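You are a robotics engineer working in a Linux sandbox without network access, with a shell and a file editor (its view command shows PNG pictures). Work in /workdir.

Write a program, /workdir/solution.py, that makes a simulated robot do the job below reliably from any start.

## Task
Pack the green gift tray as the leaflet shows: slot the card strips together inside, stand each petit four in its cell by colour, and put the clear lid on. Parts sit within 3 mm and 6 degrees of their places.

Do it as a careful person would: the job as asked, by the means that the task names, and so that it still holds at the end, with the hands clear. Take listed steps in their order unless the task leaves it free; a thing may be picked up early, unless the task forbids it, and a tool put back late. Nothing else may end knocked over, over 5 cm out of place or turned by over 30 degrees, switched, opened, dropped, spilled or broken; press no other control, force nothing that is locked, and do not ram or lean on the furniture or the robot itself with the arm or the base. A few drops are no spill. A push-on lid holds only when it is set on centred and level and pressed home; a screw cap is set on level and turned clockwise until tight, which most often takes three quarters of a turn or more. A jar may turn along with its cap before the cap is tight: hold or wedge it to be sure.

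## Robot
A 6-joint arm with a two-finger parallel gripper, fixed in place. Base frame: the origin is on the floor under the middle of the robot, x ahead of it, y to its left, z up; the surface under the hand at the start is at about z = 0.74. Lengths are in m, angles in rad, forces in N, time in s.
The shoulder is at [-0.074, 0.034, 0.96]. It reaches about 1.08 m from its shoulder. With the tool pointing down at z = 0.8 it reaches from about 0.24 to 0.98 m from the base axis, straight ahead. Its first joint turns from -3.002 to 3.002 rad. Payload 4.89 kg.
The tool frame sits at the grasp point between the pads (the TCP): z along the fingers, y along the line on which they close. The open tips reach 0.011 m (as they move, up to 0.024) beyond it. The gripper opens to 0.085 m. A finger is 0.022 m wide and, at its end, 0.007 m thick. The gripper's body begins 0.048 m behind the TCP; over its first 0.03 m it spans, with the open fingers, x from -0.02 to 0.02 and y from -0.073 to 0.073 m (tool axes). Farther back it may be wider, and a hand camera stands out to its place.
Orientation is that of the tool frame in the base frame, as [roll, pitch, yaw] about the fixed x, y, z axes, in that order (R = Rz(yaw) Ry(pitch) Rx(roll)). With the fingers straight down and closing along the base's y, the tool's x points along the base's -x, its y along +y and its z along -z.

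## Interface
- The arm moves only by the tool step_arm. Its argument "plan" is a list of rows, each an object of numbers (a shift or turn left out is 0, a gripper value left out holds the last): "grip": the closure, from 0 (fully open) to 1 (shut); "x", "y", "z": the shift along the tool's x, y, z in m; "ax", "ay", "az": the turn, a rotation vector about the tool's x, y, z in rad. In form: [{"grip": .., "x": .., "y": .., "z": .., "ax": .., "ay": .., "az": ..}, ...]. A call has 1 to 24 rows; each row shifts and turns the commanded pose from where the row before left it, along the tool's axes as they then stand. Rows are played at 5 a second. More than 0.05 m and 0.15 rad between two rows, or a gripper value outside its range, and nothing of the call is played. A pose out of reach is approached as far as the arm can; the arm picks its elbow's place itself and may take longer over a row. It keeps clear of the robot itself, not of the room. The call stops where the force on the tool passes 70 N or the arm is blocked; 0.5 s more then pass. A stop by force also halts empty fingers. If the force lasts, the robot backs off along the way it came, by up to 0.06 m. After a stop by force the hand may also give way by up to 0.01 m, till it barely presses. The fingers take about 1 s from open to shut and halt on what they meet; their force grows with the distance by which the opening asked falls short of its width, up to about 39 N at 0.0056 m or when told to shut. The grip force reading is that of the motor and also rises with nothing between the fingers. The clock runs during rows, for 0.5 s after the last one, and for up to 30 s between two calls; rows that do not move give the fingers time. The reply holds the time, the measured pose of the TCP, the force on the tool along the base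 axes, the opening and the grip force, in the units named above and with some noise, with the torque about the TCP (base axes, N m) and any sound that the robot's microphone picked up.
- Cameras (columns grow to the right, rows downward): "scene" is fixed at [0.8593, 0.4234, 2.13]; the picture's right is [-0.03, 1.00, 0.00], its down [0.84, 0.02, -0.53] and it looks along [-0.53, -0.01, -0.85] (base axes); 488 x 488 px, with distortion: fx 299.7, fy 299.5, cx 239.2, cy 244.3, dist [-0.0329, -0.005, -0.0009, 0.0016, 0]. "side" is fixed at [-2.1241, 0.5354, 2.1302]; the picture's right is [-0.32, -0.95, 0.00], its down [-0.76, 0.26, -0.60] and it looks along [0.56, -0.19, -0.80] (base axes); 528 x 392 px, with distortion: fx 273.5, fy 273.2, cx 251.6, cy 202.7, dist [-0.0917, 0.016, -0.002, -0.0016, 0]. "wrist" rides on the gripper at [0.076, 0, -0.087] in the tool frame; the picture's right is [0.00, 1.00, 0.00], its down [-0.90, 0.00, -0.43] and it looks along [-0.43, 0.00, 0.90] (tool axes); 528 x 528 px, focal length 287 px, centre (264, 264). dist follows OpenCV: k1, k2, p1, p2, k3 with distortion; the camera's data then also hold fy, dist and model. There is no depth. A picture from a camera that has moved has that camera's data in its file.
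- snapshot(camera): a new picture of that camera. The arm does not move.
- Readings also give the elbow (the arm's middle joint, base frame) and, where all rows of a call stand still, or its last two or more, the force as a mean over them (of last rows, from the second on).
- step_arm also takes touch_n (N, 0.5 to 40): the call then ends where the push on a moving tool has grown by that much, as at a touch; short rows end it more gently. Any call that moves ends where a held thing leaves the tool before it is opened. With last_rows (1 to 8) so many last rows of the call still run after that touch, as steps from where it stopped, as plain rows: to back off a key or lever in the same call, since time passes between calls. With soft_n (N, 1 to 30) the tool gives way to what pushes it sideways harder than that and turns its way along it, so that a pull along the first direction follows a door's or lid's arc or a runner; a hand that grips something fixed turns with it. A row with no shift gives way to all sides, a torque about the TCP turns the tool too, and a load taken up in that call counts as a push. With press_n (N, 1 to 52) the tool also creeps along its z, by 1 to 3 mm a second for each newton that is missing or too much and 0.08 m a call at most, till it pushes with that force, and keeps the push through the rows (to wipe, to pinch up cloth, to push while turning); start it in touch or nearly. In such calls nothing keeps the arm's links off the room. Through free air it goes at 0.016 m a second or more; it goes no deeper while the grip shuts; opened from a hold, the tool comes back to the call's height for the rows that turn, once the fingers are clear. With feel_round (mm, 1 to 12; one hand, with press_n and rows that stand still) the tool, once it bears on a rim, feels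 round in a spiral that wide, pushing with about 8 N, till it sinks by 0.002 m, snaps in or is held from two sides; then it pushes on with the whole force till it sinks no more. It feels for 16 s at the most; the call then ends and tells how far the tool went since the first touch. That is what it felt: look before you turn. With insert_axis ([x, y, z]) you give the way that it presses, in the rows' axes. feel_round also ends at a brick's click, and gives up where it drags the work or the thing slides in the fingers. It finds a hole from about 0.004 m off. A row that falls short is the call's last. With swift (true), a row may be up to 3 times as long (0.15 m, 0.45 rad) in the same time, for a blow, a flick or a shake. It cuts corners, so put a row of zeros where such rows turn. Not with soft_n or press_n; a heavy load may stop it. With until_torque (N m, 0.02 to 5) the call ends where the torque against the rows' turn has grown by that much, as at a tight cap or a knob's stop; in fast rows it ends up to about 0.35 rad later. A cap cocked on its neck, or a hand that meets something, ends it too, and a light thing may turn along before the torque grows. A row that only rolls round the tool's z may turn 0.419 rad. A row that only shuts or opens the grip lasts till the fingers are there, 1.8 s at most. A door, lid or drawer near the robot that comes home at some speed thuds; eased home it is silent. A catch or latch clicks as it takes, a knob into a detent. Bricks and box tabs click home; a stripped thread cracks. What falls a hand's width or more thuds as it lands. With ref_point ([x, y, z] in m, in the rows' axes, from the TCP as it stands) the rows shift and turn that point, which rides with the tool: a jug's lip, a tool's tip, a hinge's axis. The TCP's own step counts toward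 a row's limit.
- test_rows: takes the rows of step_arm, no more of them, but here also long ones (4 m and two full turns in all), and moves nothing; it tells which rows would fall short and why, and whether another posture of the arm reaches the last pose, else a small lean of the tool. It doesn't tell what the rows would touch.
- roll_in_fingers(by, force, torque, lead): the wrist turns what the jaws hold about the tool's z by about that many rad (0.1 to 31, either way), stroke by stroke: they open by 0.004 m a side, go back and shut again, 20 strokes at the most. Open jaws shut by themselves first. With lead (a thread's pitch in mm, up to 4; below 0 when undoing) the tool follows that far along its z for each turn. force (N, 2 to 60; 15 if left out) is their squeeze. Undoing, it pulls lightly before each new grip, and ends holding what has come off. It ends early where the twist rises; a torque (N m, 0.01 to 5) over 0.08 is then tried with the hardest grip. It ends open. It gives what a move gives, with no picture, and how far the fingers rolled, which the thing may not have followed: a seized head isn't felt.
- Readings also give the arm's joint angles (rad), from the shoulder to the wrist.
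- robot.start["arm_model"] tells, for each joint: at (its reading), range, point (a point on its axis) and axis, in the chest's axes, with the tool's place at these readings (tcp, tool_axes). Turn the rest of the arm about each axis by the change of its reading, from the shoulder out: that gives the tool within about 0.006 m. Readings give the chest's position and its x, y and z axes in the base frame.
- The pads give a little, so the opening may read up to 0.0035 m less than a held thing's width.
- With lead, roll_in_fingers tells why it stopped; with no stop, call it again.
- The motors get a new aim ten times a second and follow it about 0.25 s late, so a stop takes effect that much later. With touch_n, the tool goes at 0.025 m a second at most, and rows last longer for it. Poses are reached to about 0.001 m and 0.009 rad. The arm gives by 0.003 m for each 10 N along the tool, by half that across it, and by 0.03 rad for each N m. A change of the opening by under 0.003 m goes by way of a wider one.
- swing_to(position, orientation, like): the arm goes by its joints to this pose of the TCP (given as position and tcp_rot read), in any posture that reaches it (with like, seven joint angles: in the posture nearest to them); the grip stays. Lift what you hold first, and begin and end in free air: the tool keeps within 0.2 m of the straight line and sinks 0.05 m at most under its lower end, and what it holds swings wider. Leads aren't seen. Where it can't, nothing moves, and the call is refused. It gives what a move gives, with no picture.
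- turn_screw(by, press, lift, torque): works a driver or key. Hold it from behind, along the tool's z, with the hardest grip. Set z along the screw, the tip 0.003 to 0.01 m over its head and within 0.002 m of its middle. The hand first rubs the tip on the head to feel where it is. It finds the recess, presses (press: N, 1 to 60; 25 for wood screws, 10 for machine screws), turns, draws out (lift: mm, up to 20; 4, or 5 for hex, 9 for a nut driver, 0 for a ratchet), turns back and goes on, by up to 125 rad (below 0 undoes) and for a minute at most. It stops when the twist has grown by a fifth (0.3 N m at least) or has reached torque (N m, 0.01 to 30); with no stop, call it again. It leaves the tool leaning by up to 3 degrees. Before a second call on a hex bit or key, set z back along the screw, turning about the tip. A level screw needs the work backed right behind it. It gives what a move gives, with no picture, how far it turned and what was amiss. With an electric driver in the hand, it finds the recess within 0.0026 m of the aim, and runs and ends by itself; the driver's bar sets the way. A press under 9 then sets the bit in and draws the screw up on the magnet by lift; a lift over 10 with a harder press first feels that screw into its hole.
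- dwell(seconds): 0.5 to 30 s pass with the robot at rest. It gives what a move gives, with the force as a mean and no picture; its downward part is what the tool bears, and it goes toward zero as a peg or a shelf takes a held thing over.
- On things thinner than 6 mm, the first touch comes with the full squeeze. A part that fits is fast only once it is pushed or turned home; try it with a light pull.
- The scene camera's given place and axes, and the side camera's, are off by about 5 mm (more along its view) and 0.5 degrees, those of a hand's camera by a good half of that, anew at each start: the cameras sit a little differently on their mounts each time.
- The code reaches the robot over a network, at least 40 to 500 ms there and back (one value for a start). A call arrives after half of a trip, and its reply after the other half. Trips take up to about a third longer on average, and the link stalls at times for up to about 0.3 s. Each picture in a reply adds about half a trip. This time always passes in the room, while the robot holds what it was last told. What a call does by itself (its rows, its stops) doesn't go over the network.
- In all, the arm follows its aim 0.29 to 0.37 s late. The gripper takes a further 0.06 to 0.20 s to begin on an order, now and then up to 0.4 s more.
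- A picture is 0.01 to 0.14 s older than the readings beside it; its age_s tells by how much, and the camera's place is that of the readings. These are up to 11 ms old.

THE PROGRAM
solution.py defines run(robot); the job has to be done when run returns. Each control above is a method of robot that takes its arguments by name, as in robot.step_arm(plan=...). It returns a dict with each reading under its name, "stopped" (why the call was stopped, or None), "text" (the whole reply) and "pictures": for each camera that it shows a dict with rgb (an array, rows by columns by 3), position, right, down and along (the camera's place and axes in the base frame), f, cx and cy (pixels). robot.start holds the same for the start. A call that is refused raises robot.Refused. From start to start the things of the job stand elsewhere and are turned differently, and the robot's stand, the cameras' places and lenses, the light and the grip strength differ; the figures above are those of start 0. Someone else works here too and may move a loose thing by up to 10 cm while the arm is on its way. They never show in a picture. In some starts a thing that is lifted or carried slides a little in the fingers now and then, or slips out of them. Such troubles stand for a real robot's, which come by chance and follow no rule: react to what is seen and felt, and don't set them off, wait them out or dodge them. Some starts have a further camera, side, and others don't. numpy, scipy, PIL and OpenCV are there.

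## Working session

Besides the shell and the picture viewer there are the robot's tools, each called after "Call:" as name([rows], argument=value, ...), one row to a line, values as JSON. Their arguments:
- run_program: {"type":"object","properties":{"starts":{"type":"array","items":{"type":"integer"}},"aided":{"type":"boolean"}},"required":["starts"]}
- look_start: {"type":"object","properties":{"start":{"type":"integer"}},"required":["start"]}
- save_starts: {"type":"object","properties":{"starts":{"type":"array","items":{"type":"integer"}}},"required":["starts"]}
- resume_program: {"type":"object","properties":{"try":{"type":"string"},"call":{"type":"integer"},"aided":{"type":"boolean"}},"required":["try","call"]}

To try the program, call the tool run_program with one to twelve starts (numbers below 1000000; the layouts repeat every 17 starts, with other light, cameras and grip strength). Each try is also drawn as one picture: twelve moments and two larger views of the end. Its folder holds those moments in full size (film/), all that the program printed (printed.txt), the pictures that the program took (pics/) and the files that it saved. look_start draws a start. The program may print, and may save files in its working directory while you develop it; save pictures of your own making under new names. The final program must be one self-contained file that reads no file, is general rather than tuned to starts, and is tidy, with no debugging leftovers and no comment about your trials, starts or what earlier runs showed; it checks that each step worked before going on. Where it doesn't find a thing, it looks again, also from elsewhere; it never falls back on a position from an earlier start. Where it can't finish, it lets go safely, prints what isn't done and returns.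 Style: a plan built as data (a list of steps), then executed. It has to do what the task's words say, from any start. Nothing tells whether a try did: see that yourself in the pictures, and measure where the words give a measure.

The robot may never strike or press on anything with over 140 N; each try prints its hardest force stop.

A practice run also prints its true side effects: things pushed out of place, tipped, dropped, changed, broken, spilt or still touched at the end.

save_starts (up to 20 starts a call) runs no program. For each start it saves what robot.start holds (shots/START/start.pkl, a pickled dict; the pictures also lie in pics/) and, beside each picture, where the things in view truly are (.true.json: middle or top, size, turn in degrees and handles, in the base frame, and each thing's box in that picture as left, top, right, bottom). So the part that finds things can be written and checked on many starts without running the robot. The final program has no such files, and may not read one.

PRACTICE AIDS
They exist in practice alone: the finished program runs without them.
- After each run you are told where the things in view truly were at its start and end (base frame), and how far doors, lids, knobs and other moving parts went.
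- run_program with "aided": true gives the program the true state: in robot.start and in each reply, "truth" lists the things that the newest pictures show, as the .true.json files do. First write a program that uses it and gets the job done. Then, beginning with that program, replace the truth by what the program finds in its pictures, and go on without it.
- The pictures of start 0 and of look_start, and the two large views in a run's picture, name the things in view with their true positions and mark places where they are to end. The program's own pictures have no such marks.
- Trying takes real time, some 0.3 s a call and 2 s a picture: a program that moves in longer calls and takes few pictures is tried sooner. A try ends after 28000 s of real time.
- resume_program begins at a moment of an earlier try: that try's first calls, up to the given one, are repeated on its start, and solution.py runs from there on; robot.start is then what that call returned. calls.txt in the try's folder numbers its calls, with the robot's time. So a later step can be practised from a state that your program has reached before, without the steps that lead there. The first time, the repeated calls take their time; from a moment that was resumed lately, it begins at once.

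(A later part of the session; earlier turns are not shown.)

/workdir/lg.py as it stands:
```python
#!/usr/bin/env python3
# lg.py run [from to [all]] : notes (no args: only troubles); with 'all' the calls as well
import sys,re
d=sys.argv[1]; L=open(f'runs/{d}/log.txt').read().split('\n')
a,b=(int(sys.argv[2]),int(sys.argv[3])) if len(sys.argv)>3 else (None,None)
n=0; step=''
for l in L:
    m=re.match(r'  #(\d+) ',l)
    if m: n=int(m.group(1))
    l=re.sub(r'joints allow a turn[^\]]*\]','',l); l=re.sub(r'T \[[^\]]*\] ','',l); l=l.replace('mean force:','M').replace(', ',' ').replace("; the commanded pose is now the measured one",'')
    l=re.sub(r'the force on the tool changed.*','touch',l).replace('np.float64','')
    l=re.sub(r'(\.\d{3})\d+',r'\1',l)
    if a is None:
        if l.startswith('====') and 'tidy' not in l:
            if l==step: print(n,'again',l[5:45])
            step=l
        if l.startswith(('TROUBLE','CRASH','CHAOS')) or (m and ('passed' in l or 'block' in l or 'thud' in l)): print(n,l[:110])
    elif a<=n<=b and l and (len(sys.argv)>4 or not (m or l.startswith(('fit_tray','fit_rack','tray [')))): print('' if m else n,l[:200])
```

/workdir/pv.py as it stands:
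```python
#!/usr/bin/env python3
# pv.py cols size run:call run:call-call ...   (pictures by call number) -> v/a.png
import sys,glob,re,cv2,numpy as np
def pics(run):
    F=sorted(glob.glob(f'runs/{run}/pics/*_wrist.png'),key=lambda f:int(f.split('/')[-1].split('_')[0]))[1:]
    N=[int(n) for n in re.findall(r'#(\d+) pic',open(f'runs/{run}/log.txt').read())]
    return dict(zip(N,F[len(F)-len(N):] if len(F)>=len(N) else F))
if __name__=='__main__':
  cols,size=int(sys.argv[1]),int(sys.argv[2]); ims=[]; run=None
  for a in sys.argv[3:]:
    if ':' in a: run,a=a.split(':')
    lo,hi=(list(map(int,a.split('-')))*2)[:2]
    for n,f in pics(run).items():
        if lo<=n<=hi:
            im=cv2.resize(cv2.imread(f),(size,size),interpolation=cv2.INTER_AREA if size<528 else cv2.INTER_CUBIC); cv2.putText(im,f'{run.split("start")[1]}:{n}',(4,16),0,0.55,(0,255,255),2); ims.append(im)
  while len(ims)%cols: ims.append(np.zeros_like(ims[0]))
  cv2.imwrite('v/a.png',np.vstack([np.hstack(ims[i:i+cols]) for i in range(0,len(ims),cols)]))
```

```bash
cd /workdir && for a in "10 35 68" "11 34 60" "6 37 69" "7 34 74" "5 135 168" "8 165 184"; do set -- $a; echo "-- $1"; ./lg.py 024_start$1 $2 $3 | grep -E "fit [0-9]" | cut -c1-110; done; ./pv.py 5 320 024_start10:38-46 024_start11:37-45 024_start6:40-48 024_start7:37-45 024_start5:138-148 024_start8:168-176
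```

```text
-- 10
44 fit 3 long [390.6 511.6 776.1] [-42.0 -3.0 -6.0] up [0.04 0.11 0.99] 0.035
46 fit 1 long [419.5 497.0 741.7] [138.0 2.0 -41.0] up [-0.46 -0.47 0.75] 0.063
52 fit 3 long [384.0 519.2 773.7] [-43.0 -4.0 -8.0] up [0.04 0.15 0.99] 0.037
52 fit 1 long [381.3 532.9 740.7] [-41.0 3.0 -11.0] up [0.17 0.1 0.98] 0.045
60 fit 1 long [385.8 517.7 768.9] [138.0 3.0 110.0] up [0.64 0.69 -0.34] 0.089
67 fit 3 long [391.1 510.9 777.0] [-42.0 -4.0 -7.0] up [0.04 0.14 0.99] 0.037
67 fit 1 long [494.5 428.9 766.0] [139.0 2.0 14.0] up [0.13 0.21 0.97] 0.038
-- 11
43 fit 3 long [435.9 565.5 774.1] [149.0 4.0 8.0] up [0.01 0.15 0.99] 0.036
45 fit 1 long [596.6 569.1 759.1] [-43.0 -4.0 -51.0] up [0.49 0.6 0.63] 0.086
51 fit 3 long [486.9 534.7 775.1] [-31.0 -5.0 8.0] up [-0.15 -0.08 0.99] 0.027
51 fit 1 long [440.1 561.6 782.1] [-29.0 2.0 -10.0] up [0.11 0.13 0.99] 0.067
58 fit 3 long [430.6 567.2 775.4] [-32.0 -6.0 -9.0] up [-0.0 0.19 0.98] 0.038
58 fit 1 long [603.4 609.0 752.0] [-66.0 -11.0 98.0] up [-0.89 -0.42 -0.14] 0.054
-- 6
46 fit 3 long [498.8 496.6 772.8] [-40.0 3.0 -6.0] up [0.11 0.04 0.99] 0.036
48 fit 1 long [495.8 509.4 744.6] [-39.0 5.0 -9.0] up [0.17 0.07 0.98] 0.059
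54 fit 3 long [498.9 496.7 772.5] [-40.0 3.0 -5.0] up [0.09 0.04 0.99] 0.038
54 fit 1 long [695.4 621.4 780.8] [109.0 4.0 -21.0] up [-0.36 -0.07 0.93] 0.005
62 fit 1 long [515.1 500.2 745.9] [-37.0 8.0 -14.0] up [0.24 0.11 0.96] 0.072
68 fit 3 long [498.9 496.7 773.7] [-40.0 2.0 -6.0] up [0.09 0.05 0.99] 0.037
68 fit 1 long [742.2 538.8 769.9] [116.0 4.0 -74.0] up [-0.88 -0.4 0.27] 0.016
-- 7
43 fit 3 long [546.8 345.0 775.8] [-21.0 -4.0 -8.0] up [-0.02 0.16 0.99] 0.028
45 fit 1 long [585.8 336.5 745.5] [159.0 4.0 12.0] up [0.0 0.22 0.98] 0.052
51 fit 3 long [557.0 341.7 773.3] [-21.0 -5.0 -8.0] up [-0.03 0.16 0.99] 0.037
51 fit 1 long [709.5 455.0 791.7] [-48.0 6.0 -138.0] up [0.45 0.51 -0.74] 0.0
60 fit 1 long [560.1 357.3 743.3] [-15.0 5.0 -106.0] up [0.23 0.94 -0.27] 0.083
66 fit 3 long [556.9 341.1 775.8] [-21.0 -5.0 -8.0] up [-0.03 0.16 0.99] 0.034
66 fit 1 long [554.6 349.1 760.4] [-13.0 8.0 71.0] up [-0.17 -0.93 0.32] 0.055
73 fit 3 long [557.7 341.0 775.2] [159.0 5.0 9.0] up [-0.02 0.17 0.99] 0.037
73 fit 1 long [803.2 349.0 740.0] [141.0 -8.0 -13.0] up [-0.03 -0.26 0.96] 0.031
-- 5
145 fit 3 short [479.8 229.3 760.0] [0.0 0.0 0.0] up [0.0 0.0 1.0] 0.0
147 fit 1 short [730.8 456.8 775.4] [-37.0 2.0 -146.0] up [0.32 0.46 -0.82] 0.026
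154 fit 1 short [419.9 339.3 759.7] [-130.0 10.0 173.0] up [0.01 0.21 -0.98] 0.119
160 fit 3 short [424.8 340.1 755.3] [39.0 12.0 5.0] up [0.22 0.06 0.97] 0.001
160 fit 1 short [742.3 478.4 766.7] [137.0 0.0 -137.0] up [-0.47 -0.5 -0.73] 0.117
167 fit 3 short [792.8 490.6 779.8] [-46.0 14.0 32.0] up [-0.25 -0.52 0.82] 0.002
167 fit 1 short [783.1 453.2 762.8] [145.0 -1.0 -165.0] up [-0.16 -0.21 -0.96] 0.041
-- 8
174 fit 3 short [455.7 523.1 760.1] [73.0 37.0 161.0] up [0.14 -0.64 -0.75] 0.036
176 fit 1 short [672.6 572.0 769.7] [-144.0 -30.0 155.0] up [-0.62 0.08 -0.78] 0.014
183 fit 1 short [456.3 493.1 777.8] [42.0 -12.0 -122.0] up [-0.48 0.71 -0.52] 0.043
```

View /workdir/v/a.png

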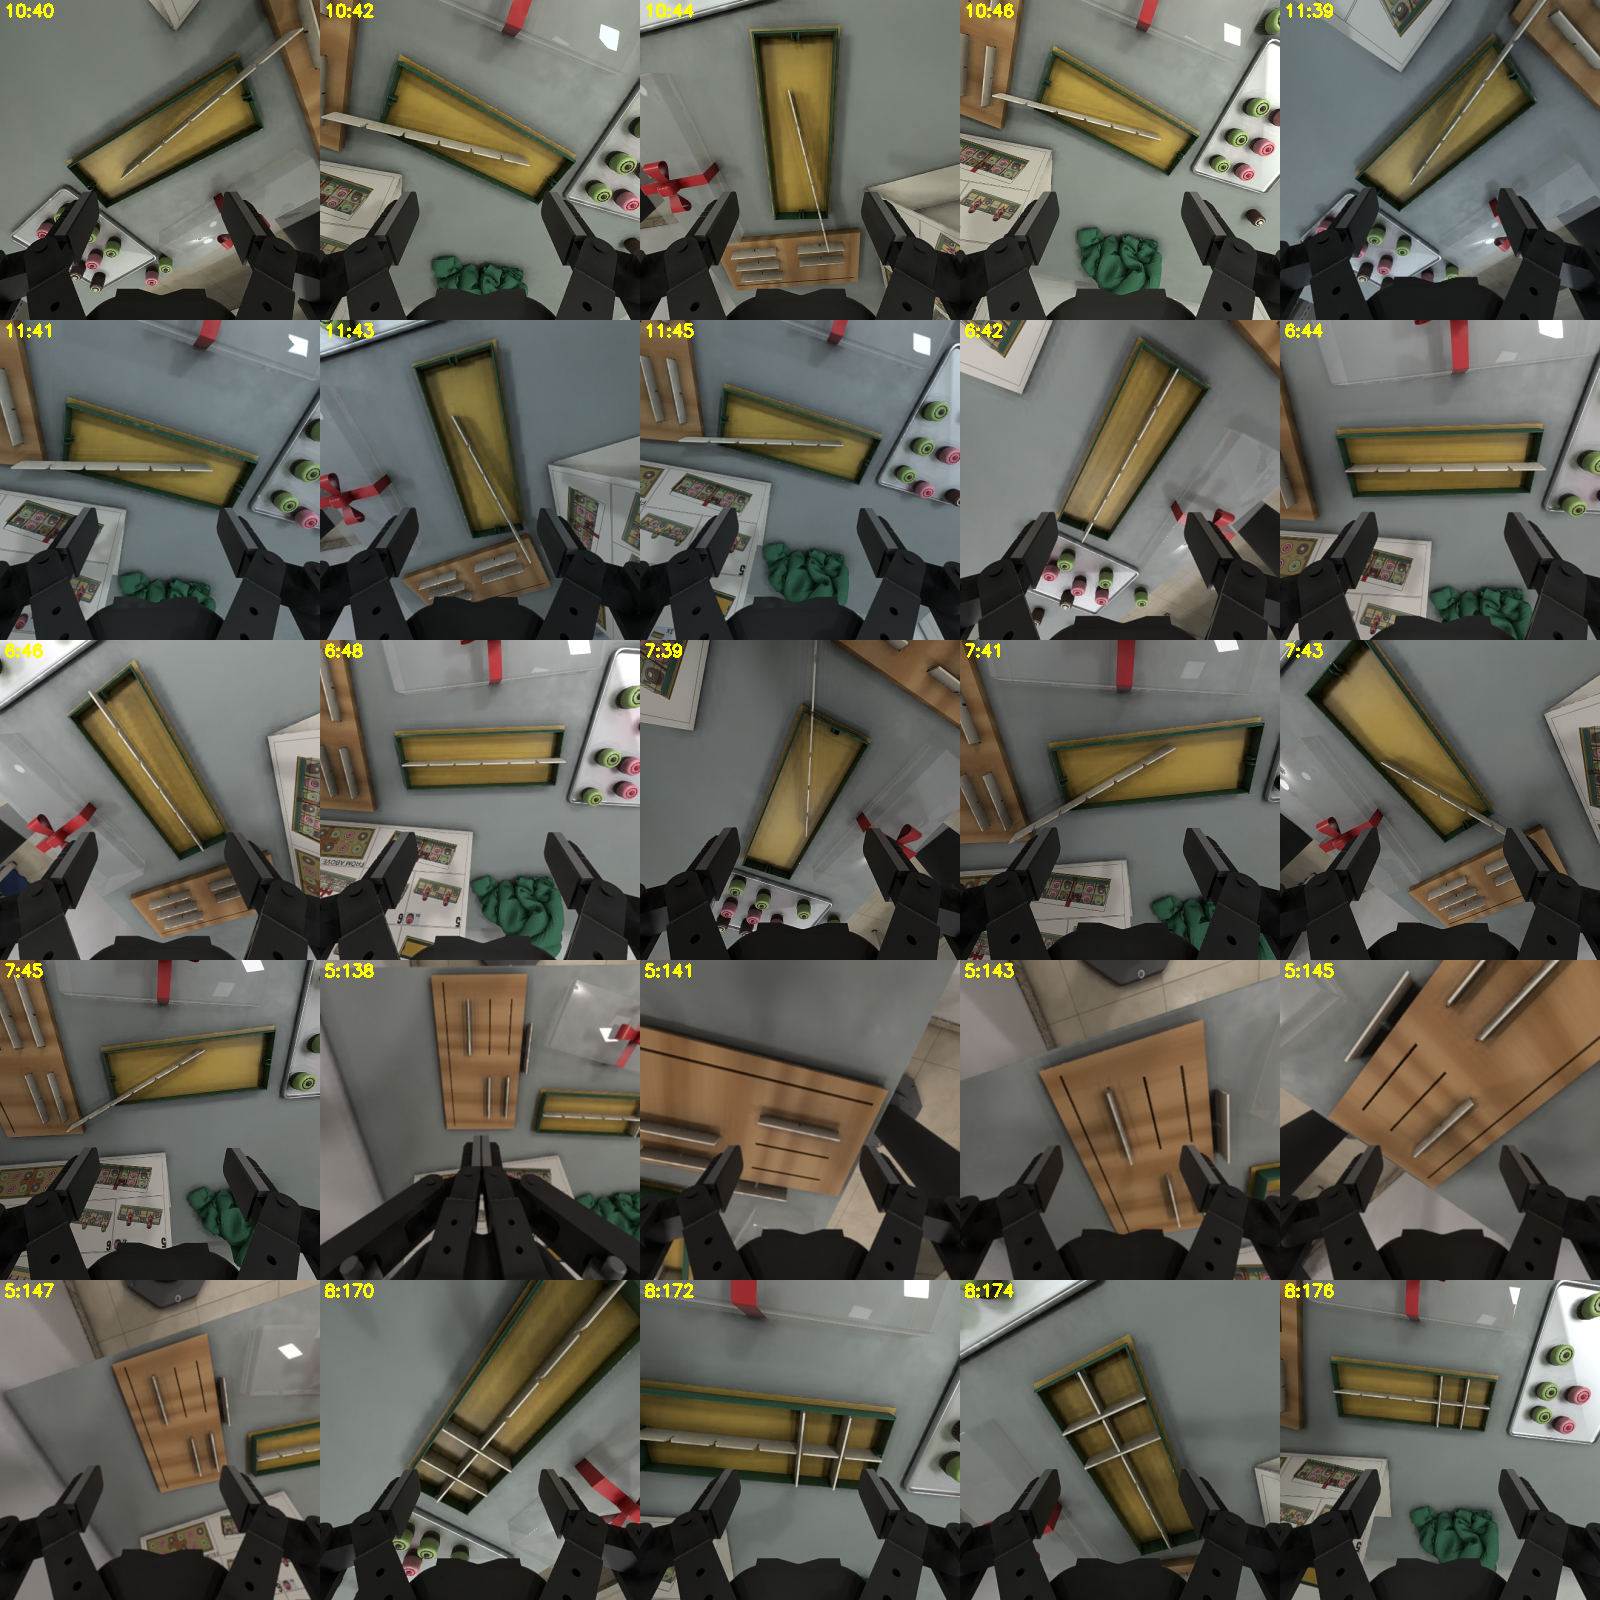

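```bash
cd /workdir && wc -l src/*.py && cat src/a_core.py
```

```text
  400 src/a_core.py
  109 src/b_fallen.py
  205 src/b_find.py
  233 src/c_arm.py
  699 src/d_job.py
   55 src/z_dev.py
 1701 total
"""Pack the gift tray as the leaflet shows: card strips, petits fours by colour, lid.

A "place" is an array [x, y, z, yaw, pitch, roll]. A "pose" is the place of the TCP, with x the way
the camera looks and z toward the wrist. Lengths are in m, angles in rad.
"""
from collections import namedtuple
from functools import cached_property, lru_cache
from itertools import product

import cv2
import numpy as np
from scipy.ndimage import gaussian_filter1d, map_coordinates
from scipy.spatial.transform import Rotation

TABLE = 0.74
TABLE_MIDDLE = np.array([0.35, 0.35])
QUARTER = np.pi / 2
UP = np.array([0.0, 0.0, 1.0])
FIXED = 1e-6                          # the spread of a value that a fit must leave alone

# The hand: the tool's axes in a pose's axes; the camera's place and its right, down and along
# axes (columns) in the tool's.
TOOL_AXES = np.diag([-1.0, 1.0, -1.0])
CAMERA_AT = np.array([0.0763, 0.0, -0.0866])
CAMERA_AXES = np.array([[0.0, -0.9025, -0.4307], [1.0, 0.0, 0.0], [0.0, -0.4307, 0.9025]])
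FULL_OPENING = 0.085
TRAVEL_HEIGHT = 0.85

# The arm: the shoulder's distance from the first joint's axis and its height, how far the wrist
# may be from it, and how far the wrist is behind the TCP.
SHOULDER = (0.095, 0.96)
WRIST_REACH = 0.805
WRIST_BACK = 0.242

# The tray: half its inner length and width, and the outline of a wall's cross-section
# as (distance from the inner face, height over the table).
TRAY_HALF = np.array([0.144, 0.048])
WALL = np.array([[0.0, 4.3], [0.0, 23.8], [1.0, 23.8], [2.9, 21.0], [2.9, 4.3]]) / 1000
FLOOR = 0.004
CELL = 0.048

# A strip's place is the middle of its upper edge.
STRIP_LENGTH = {"long": 0.287, "short": 0.095}
STRIP_HEIGHT = 0.026
STRIP_THICKNESS = 0.002
RACK_HALF = np.array([0.156, 0.086])
RACK_HEIGHT = 0.014
RACKED_HEIGHT = 0.032                 # a racked strip's upper edge over the table

# A petit four's place is the middle of the ring piped on its top.
CAKE_COLOURS = ("brown", "pink", "green")
CAKE_WIDTH = 0.032
CAKE_HEIGHT = 0.031
RING_RADIUS = 0.00945

# The lid's place is the middle of the ribbon across its top.
LID_HALF = np.array([0.151, 0.055])
LID_HEIGHT = 0.0434
RIBBON_HALF = (0.009, 0.0533)
BOW_HALF = (0.042, 0.012)
KNOT_WIDTH, KNOT_HEIGHT = 0.022, 0.019

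# The leaflet: the strips' places in the tray, and each cell's colour by its middle.
GRID_TOP = FLOOR + STRIP_HEIGHT
STRIPS = [("long", 0.0)] + [("short", k * CELL) for k in range(-2, 3)]
ROWS = {0.02425: ("green", "pink", "brown", "green", "pink", "brown"),
        -0.02425: ("brown", "pink", "green", "brown", "pink", "green")}
CELLS = {((k - 2.5) * CELL, y): colour for y, row in ROWS.items() for k, colour in enumerate(row)}


# An upright, rounded box; its place is on its top.
Block = namedtuple("Block", "place half radius")


class Trouble(Exception):
    """A step did not work out."""


# ---------------------------------------------------------------- geometry

def heading(vector):
    return np.arctan2(vector[1], vector[0])


def nearest_turn(angle, to, period=np.pi):
    """The angle that equals `angle` up to whole periods and is closest to `to`."""
    return to + (angle - to + period / 2) % period - period / 2


def apart(a, b):
    return float(np.hypot(a[0] - b[0], a[1] - b[1]))


def place_at(position, height, yaw=0.0, pitch=0.0, ahead=0.0):
    """A place at a height over a position, or `ahead` of it along the yaw."""
    return np.array([position[0] + ahead * np.cos(yaw), position[1] + ahead * np.sin(yaw),
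                     height, yaw, pitch, 0.0])


def place_of(position, axes):
    return np.r_[position, Rotation.from_matrix(axes).as_euler("ZYX")]


def raised(place, by):
    return place + np.array([0, 0, by, 0, 0, 0])


def axes_of(place):
    return Rotation.from_euler("ZYX", np.asarray(place)[..., 3:]).as_matrix()


def to_base(place, points):
    return np.asarray(points, float) @ axes_of(place).T + place[:3]


def to_local(place, points):
    return (np.asarray(points, float) - place[:3]) @ axes_of(place)


def within(place, *local):
    """The place that has these first coordinates, and zeros for the rest, in the axes of `place`."""
    local = np.r_[local, np.zeros(6 - len(local))]
    return place_of(to_base(place, local[:3]), axes_of(place) @ axes_of(local))


def relative(place, other):
    """The other place in the axes of `place`."""
    return place_of(to_local(place, other[:3]), axes_of(place).T @ axes_of(other))


def tip_reach(opening):
    """How far the fingertips stand beyond the TCP."""
    return 0.024 - 0.013 * (opening / FULL_OPENING) ** 2.7


# ---------------------------------------------------------------- pictures

@lru_cache(maxsize=None)
def clear_of_hand(opening_mm, size, focal):
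    """1 for the pixels that the gripper does not cover at this opening."""
    half, tip = opening_mm / 2000, tip_reach(opening_mm / 1000)
    pad = [(x, y, z) for x in (-0.012, 0.012) for y, z in (
        (half - 0.0005, tip + 0.001), (half + 0.0085, tip + 0.001),
        (half + 0.016, tip - 0.02), (half - 0.0005, tip - 0.04))]
    link = [(x, y, z) for x in (-0.021, 0.021) for y, z in (
        (half + 0.002, tip - 0.04), (half + 0.03, tip - 0.038),
        (half + 0.002, -0.06), (0.075, -0.06))]
    clear = np.ones((size, size), np.uint8)
    clear[int(0.89 * size):] = 0
    for part in (pad, link):
        for side in (-1, 1):
            q = (np.array(part) * [1, side, 1] - CAMERA_AT) @ CAMERA_AXES
            outline = size / 2 + focal * q[:, :2] / q[:, 2:]
            cv2.fillConvexPoly(clear, cv2.convexHull(outline.astype(np.int32)), 0)
    clear[:3] = clear[:, :3] = clear[:, -3:] = 0
    return clear.astype(np.float32)


def sample(image, pixels):
    return map_coordinates(image, [pixels[..., 1], pixels[..., 0]], order=1, mode="nearest")


class View:
    """One picture of the wrist camera, with the camera's and the tool's pose."""

    def __init__(self, picture, opening, offset, mount, table=None):
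        self.rgb, self.table = picture["rgb"].astype(np.float32), table
        self.focal = picture["f"]
        self.middle = np.array([picture["cx"], picture["cy"]]) - 0.5
        self.given_axes = Rotation.from_matrix(
            np.stack([picture["right"], picture["down"], picture["along"]], 1)).as_matrix()
        self.given_at = np.array(picture["position"]) - offset
        tool = self.given_axes @ CAMERA_AXES.T
        self.pose = place_of(self.given_at - tool @ CAMERA_AT, tool @ TOOL_AXES)
        self.clear = clear_of_hand(round(opening * 1000), len(self.rgb), self.focal)
        self.set_mount(mount)

    def set_mount(self, mount):
        """Correct the camera's pose by its shift and turn on the mount."""
        self.at = self.given_at + self.given_axes @ mount[:3]
        self.axes = self.given_axes @ Rotation.from_rotvec(mount[3:]).as_matrix()

    def project(self, points):
        q = (points - self.at) @ self.axes
        return self.middle + self.focal * q[..., :2] / np.maximum(q[..., 2:], 1e-3)

    def sees(self, pixels):
        return sample(self.clear, pixels) > 0.99

    def from_above(self, image, place, half, step):
        """`image` on the xy plane of `place` (columns along its x), and where it is seen."""
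        x, y = (np.arange(-n, n + 1) * step for n in np.round(np.divide(half, step)).astype(int))
        grid = np.stack([*np.meshgrid(x, y), np.zeros((len(y), len(x)))], -1)
        pixels = self.project(to_base(place, grid)).astype(np.float32)
        seen = cv2.remap(self.clear, pixels, None, cv2.INTER_LINEAR) > 0.99
        return cv2.remap(image, pixels, None, cv2.INTER_LINEAR), seen

    @cached_property
    def tint(self):
        """Log ratios red/green and blue/green, and the green level."""
        r, g, b = np.moveaxis(cv2.GaussianBlur(self.rgb, (0, 0), 0.8) + 2, -1, 0)
        return np.log(r / g), np.log(b / g), g

    @cached_property
    def on_table(self):
        """1 for the pixels that show the table's working area or what lies on it."""
        rows, columns = np.indices(self.clear.shape)
        rays = np.dstack([columns - self.middle[0], rows - self.middle[1], 0 * rows + self.focal]) @ self.axes.T
        spots = self.at + rays * (TABLE - self.at[2]) / np.minimum(rays[..., 2:], -1)
        x, y, _ = np.moveaxis(to_local(self.table.place, spots), -1, 0)
        return self.clear * box(x, y, *self.table.half)

    @cached_property
    def against_table(self):
        """The tint relative to the grey table top."""
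        r, b, g = self.tint
        grey = (np.abs(r) < 0.16) & (np.abs(b) < 0.16) & (g > 55) & (self.on_table > 0)
        if grey.mean() < 0.01:
            return r, b, g / 120
        return r - np.median(r[grey]), b - np.median(b[grey]), g / np.median(g[grey])

    def mask(self, colour):
        if colour in SHADES:
            return SHADES[colour](*self.against_table).astype(np.float32)
        return COLOURS[colour](*self.tint).astype(np.float32)


COLOURS = {
    "gold": lambda r, b, g: (b < -0.25) & (r > 0) & (r < -0.6 * b) & (g > 25),
    "vivid": lambda r, b, g: (np.hypot(r, b) > 0.27) & (r > -0.28) & (r < 0.75) & ~(COLOURS["wood"](r, b, g) & (g > 70)),
    "wall": lambda r, b, g: (r < -0.28) & (b < -0.2),
    "wood": lambda r, b, g: (b < -0.24) & (r > -0.43 * b) & (r < -0.95 * b) & (g > 40),
    "red": lambda r, b, g: (r > 0.75) & (b < 0.4),
    "pink": lambda r, b, g: (r > 0.22) & (b > -0.03) & (g > 30),
    "green": lambda r, b, g: (r < -0.03) & (r > -0.42) & (b < -0.3) & (b < 1.5 * r) & (g > 45),
}
SHADES = {
    "card": lambda r, b, g: (r - b > 0.09) & (r - b < 0.5) & (r > 0.02) & (r < 0.22) & (b < 0) & (g > 0.6),
    "brown": lambda r, b, g: (r > 0.15) & (r < 0.8) & (b > -0.75 * r) & (b < 0.1) & (g < 0.7),
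}


def edge_search(image, pixels, normals, reach):
    """Distance along each normal to the steepest rise within `reach` pixels, and its slope."""
    along = np.arange(-reach - 2, reach + 2.01, 0.5)
    across = normals[:, ::-1] * [-1, 1]
    probe = (pixels[:, None, None] + normals[:, None, None] * along[:, None, None]
             + across[:, None, None] * np.arange(-2, 3)[:, None])
    slope = 2 * gaussian_filter1d(sample(image, probe).mean(2), 1.2, axis=1, order=1)
    rows, k = np.arange(len(pixels)), np.argmax(slope[:, 4:-4], 1) + 4
    before, peak, after = slope[rows, k - 1], slope[rows, k], slope[rows, k + 1]
    shift = 0.5 * (before - after) / np.minimum(before - 2 * peak + after, -1e-9)
    return along[k] + 0.5 * np.clip(shift, -1, 1), peak * (peak >= np.maximum(before, after))


class Edges:
    """Those points of a model's outline at `place` that are found as edges in a picture."""

    def __init__(self, view, image, place, points, tangents, rising, reach):
        pixels, ahead, bright = (view.project(to_base(place, points + 1e-3 * way))
                                 for way in (0, tangents, rising))
        normals = (ahead - pixels)[:, ::-1] * [-1, 1]
        normals /= np.linalg.norm(normals, axis=1, keepdims=True)
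        normals *= np.sign(((bright - pixels) * normals).sum(1, keepdims=True))
        shift, slope = edge_search(image, pixels, normals, reach)
        found = pixels + normals * shift[:, None]
        seen = view.sees(pixels) & view.sees(found + 3 * normals) & view.sees(found - 3 * normals)
        good = seen & (slope > 3)
        self.seen = seen.sum()
        self.points, self.found, self.normals = points[good], found[good], normals[good]

    def misfit(self, view, place):
        """Pixels between the found edges and those of the model at `place`."""
        return ((view.project(to_base(place, self.points)) - self.found) * self.normals).sum(1)


def solve(errors, state, scale, expected, spread):
    """Least squares that discounts errors above `scale`, with a prior on the state."""
    prior = 1 / np.asarray(spread, float) ** 2
    for round_ in range(7):
        now = errors(state)
        slopes = np.stack([errors(state + 1e-6 * e) - now for e in np.eye(len(state))], 1) / 1e-6
        weighted = slopes.T / (1 + (now / (scale * max(4 - round_, 1))) ** 2)
        state = state - np.linalg.solve(weighted @ slopes + np.diag(prior),
                                        weighted @ now + prior * (state - expected))
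    return state


def fit_outline(views, match, place, spread, reaches):
    """Move a place till its outline lies on the edges that match(view, place, reach) finds.

    Gives the place, the outline's points that then agree, and their share of those in view.
    """
    def errors(q):
        return np.concatenate([edges.misfit(view, q) for view, edges in zip(views, matches)])

    expected = place
    for reach in reaches:
        matches = [match(view, place, reach) for view in views]
        place = solve(errors, place, max(reach / 5, 0.6), expected, spread)
    agreeing = np.concatenate([edges.points for edges in matches])[np.abs(errors(place)) < 1.1]
    return place, agreeing, len(agreeing) / max(sum(edges.seen for edges in matches), 1)


def mosaic(views, layer, place, half, step):
    """The mean of layer(view) over the views, seen from above; 0 where no view shows it."""
    total = count = 0
    for view in views:
        image, seen = view.from_above(layer(view), place, half, step)
        total, count = total + image * seen, count + seen
    return (total / np.maximum(count, 1)).astype(np.float32)


def best_match(layers, shapes, size, centre, step, yaws):
    """The place at which shapes(x, y), one weight map for each layer, score highest."""
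    n = int(size / step)
    x, y = np.meshgrid(*[np.arange(-n, n + 1) * step] * 2)
    best = (-np.inf, None)
    for yaw in yaws:
        c, s = np.cos(yaw), np.sin(yaw)
        score = sum(cv2.filter2D(layer, -1, weights.astype(np.float32), borderType=cv2.BORDER_CONSTANT)
                    for layer, weights in zip(layers, shapes(c * x + s * y, c * y - s * x)))
        _, top, _, cell = cv2.minMaxLoc(score)
        if top > best[0]:
            shift = (np.array(cell) - np.array(score.shape[::-1]) // 2) * step
            best = (top, place_at(centre[:2] + shift, centre[2], yaw))
    return best


def box(x, y, half_x, half_y):
    return (np.abs(x) <= half_x) & (np.abs(y) <= half_y)


def share(region):
    return region / region.sum()


# ---------------------------------------------------------------- the tray

def tray_shapes(x, y):
    inside, wall, around = (box(x, y, *TRAY_HALF + grow) for grow in (-0.002, 0.008, 0.035))
    beyond = share(around & ~box(x, y, *TRAY_HALF + 0.015))
    return share(inside) - beyond, share(wall & ~box(x, y, *TRAY_HALF - 0.006)) - beyond


def find_tray(views, centre, half):
    """The tray's rough place from its gold floor or vivid contents within green walls, or None."""
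    plane, step = place_at(centre, TABLE + 0.015), 0.004
    layers = [mosaic(views, lambda v: v.mask(colour), plane, (half, half), step)
              for colour in ("vivid", "wall")]
    score, tray = best_match(layers, tray_shapes, 0.2, plane, step, np.radians(np.arange(0, 180, 3)))
    return place_at(tray, TABLE, nearest_turn(tray[3], heading(tray) - QUARTER)) if score > 0.62 else None


def wall_outline(eye, half, section, spots, ways):
    """Points on the outlines of four walls as an eye sees them, their tangents and bright sides."""
    outline = []
    for axis in (0, 1):
        normal, tangent = np.eye(3)[axis], np.eye(3)[1 - axis]
        for side in (-1, 1):
            bearing = (section[:, 0] + half[axis] - side * eye[axis]) / (eye[2] - section[:, 1])
            for outward in ways:
                corner = section[np.argmax(outward * bearing)]
                start = normal * side * (half[axis] + corner[0]) + corner[1] * UP
                outline += [(start + spot * tangent, tangent, normal * side * outward) for spot in spots[axis]]
    return np.moveaxis(outline, 1, 0)


def match_tray(view, tray, reach):
    spots = np.r_[-36:-13:2, 14:37:2] / 1000, np.linspace(-0.13, 0.13, 40)
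    outline = wall_outline(to_local(tray, view.at), TRAY_HALF, WALL, spots, (1, -1))
    return Edges(view, view.rgb[..., 0] - 0.55 * view.rgb[..., 1], tray, *outline, reach)


def fit_tray(view, tray):
    """The tray's exact place from one view and a rough place, or None."""
    tray, points, agreed = fit_outline([view], match_tray, tray, [0.02, 0.02, FIXED, 0.2, FIXED, FIXED],
                                       (10, 6, 3, 2))
    at_ends = np.abs(points[:, 0]) > 0.14
    log('fit_tray', round(agreed, 2), at_ends.sum(), (~at_ends).sum())  #DBG
    good = agreed > 0.35 and min(at_ends.sum(), (~at_ends).sum()) >= 14
    return place_at(tray, TABLE, tray[3]) if good else None


def fit_mount(views, tray):
    """The camera's error on its mount and the tray's place from views all round, and the worst misfit."""
    def errors(q):
        for view in views:
            view.set_mount(q[:6])
        return [edges.misfit(view, q[6:12]) + q[12] for view, edges in zip(views, matches)]

    state = expected = np.r_[np.zeros(6), tray, 0.0]
    for reach, height_spread in ((9, 1e-5), (6, 1e-5), (4, 1e-4), (3, 3e-4), (2, 3e-4)):
        for view in views:
            view.set_mount(state[:6])
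        matches = [match_tray(view, state[6:12], reach) for view in views]
        state = solve(lambda q: np.concatenate(errors(q)), state, reach / 5, expected,
                      [0.002] * 3 + [0.004] * 3 + [1, 1, height_spread, 1, FIXED, FIXED, 0.1])
    worst = max(np.percentile(np.abs(e), 60) if len(e) > 40 else np.inf for e in errors(state))
    return state[:6], place_at(state[6:8], TABLE, state[9]), worst
```

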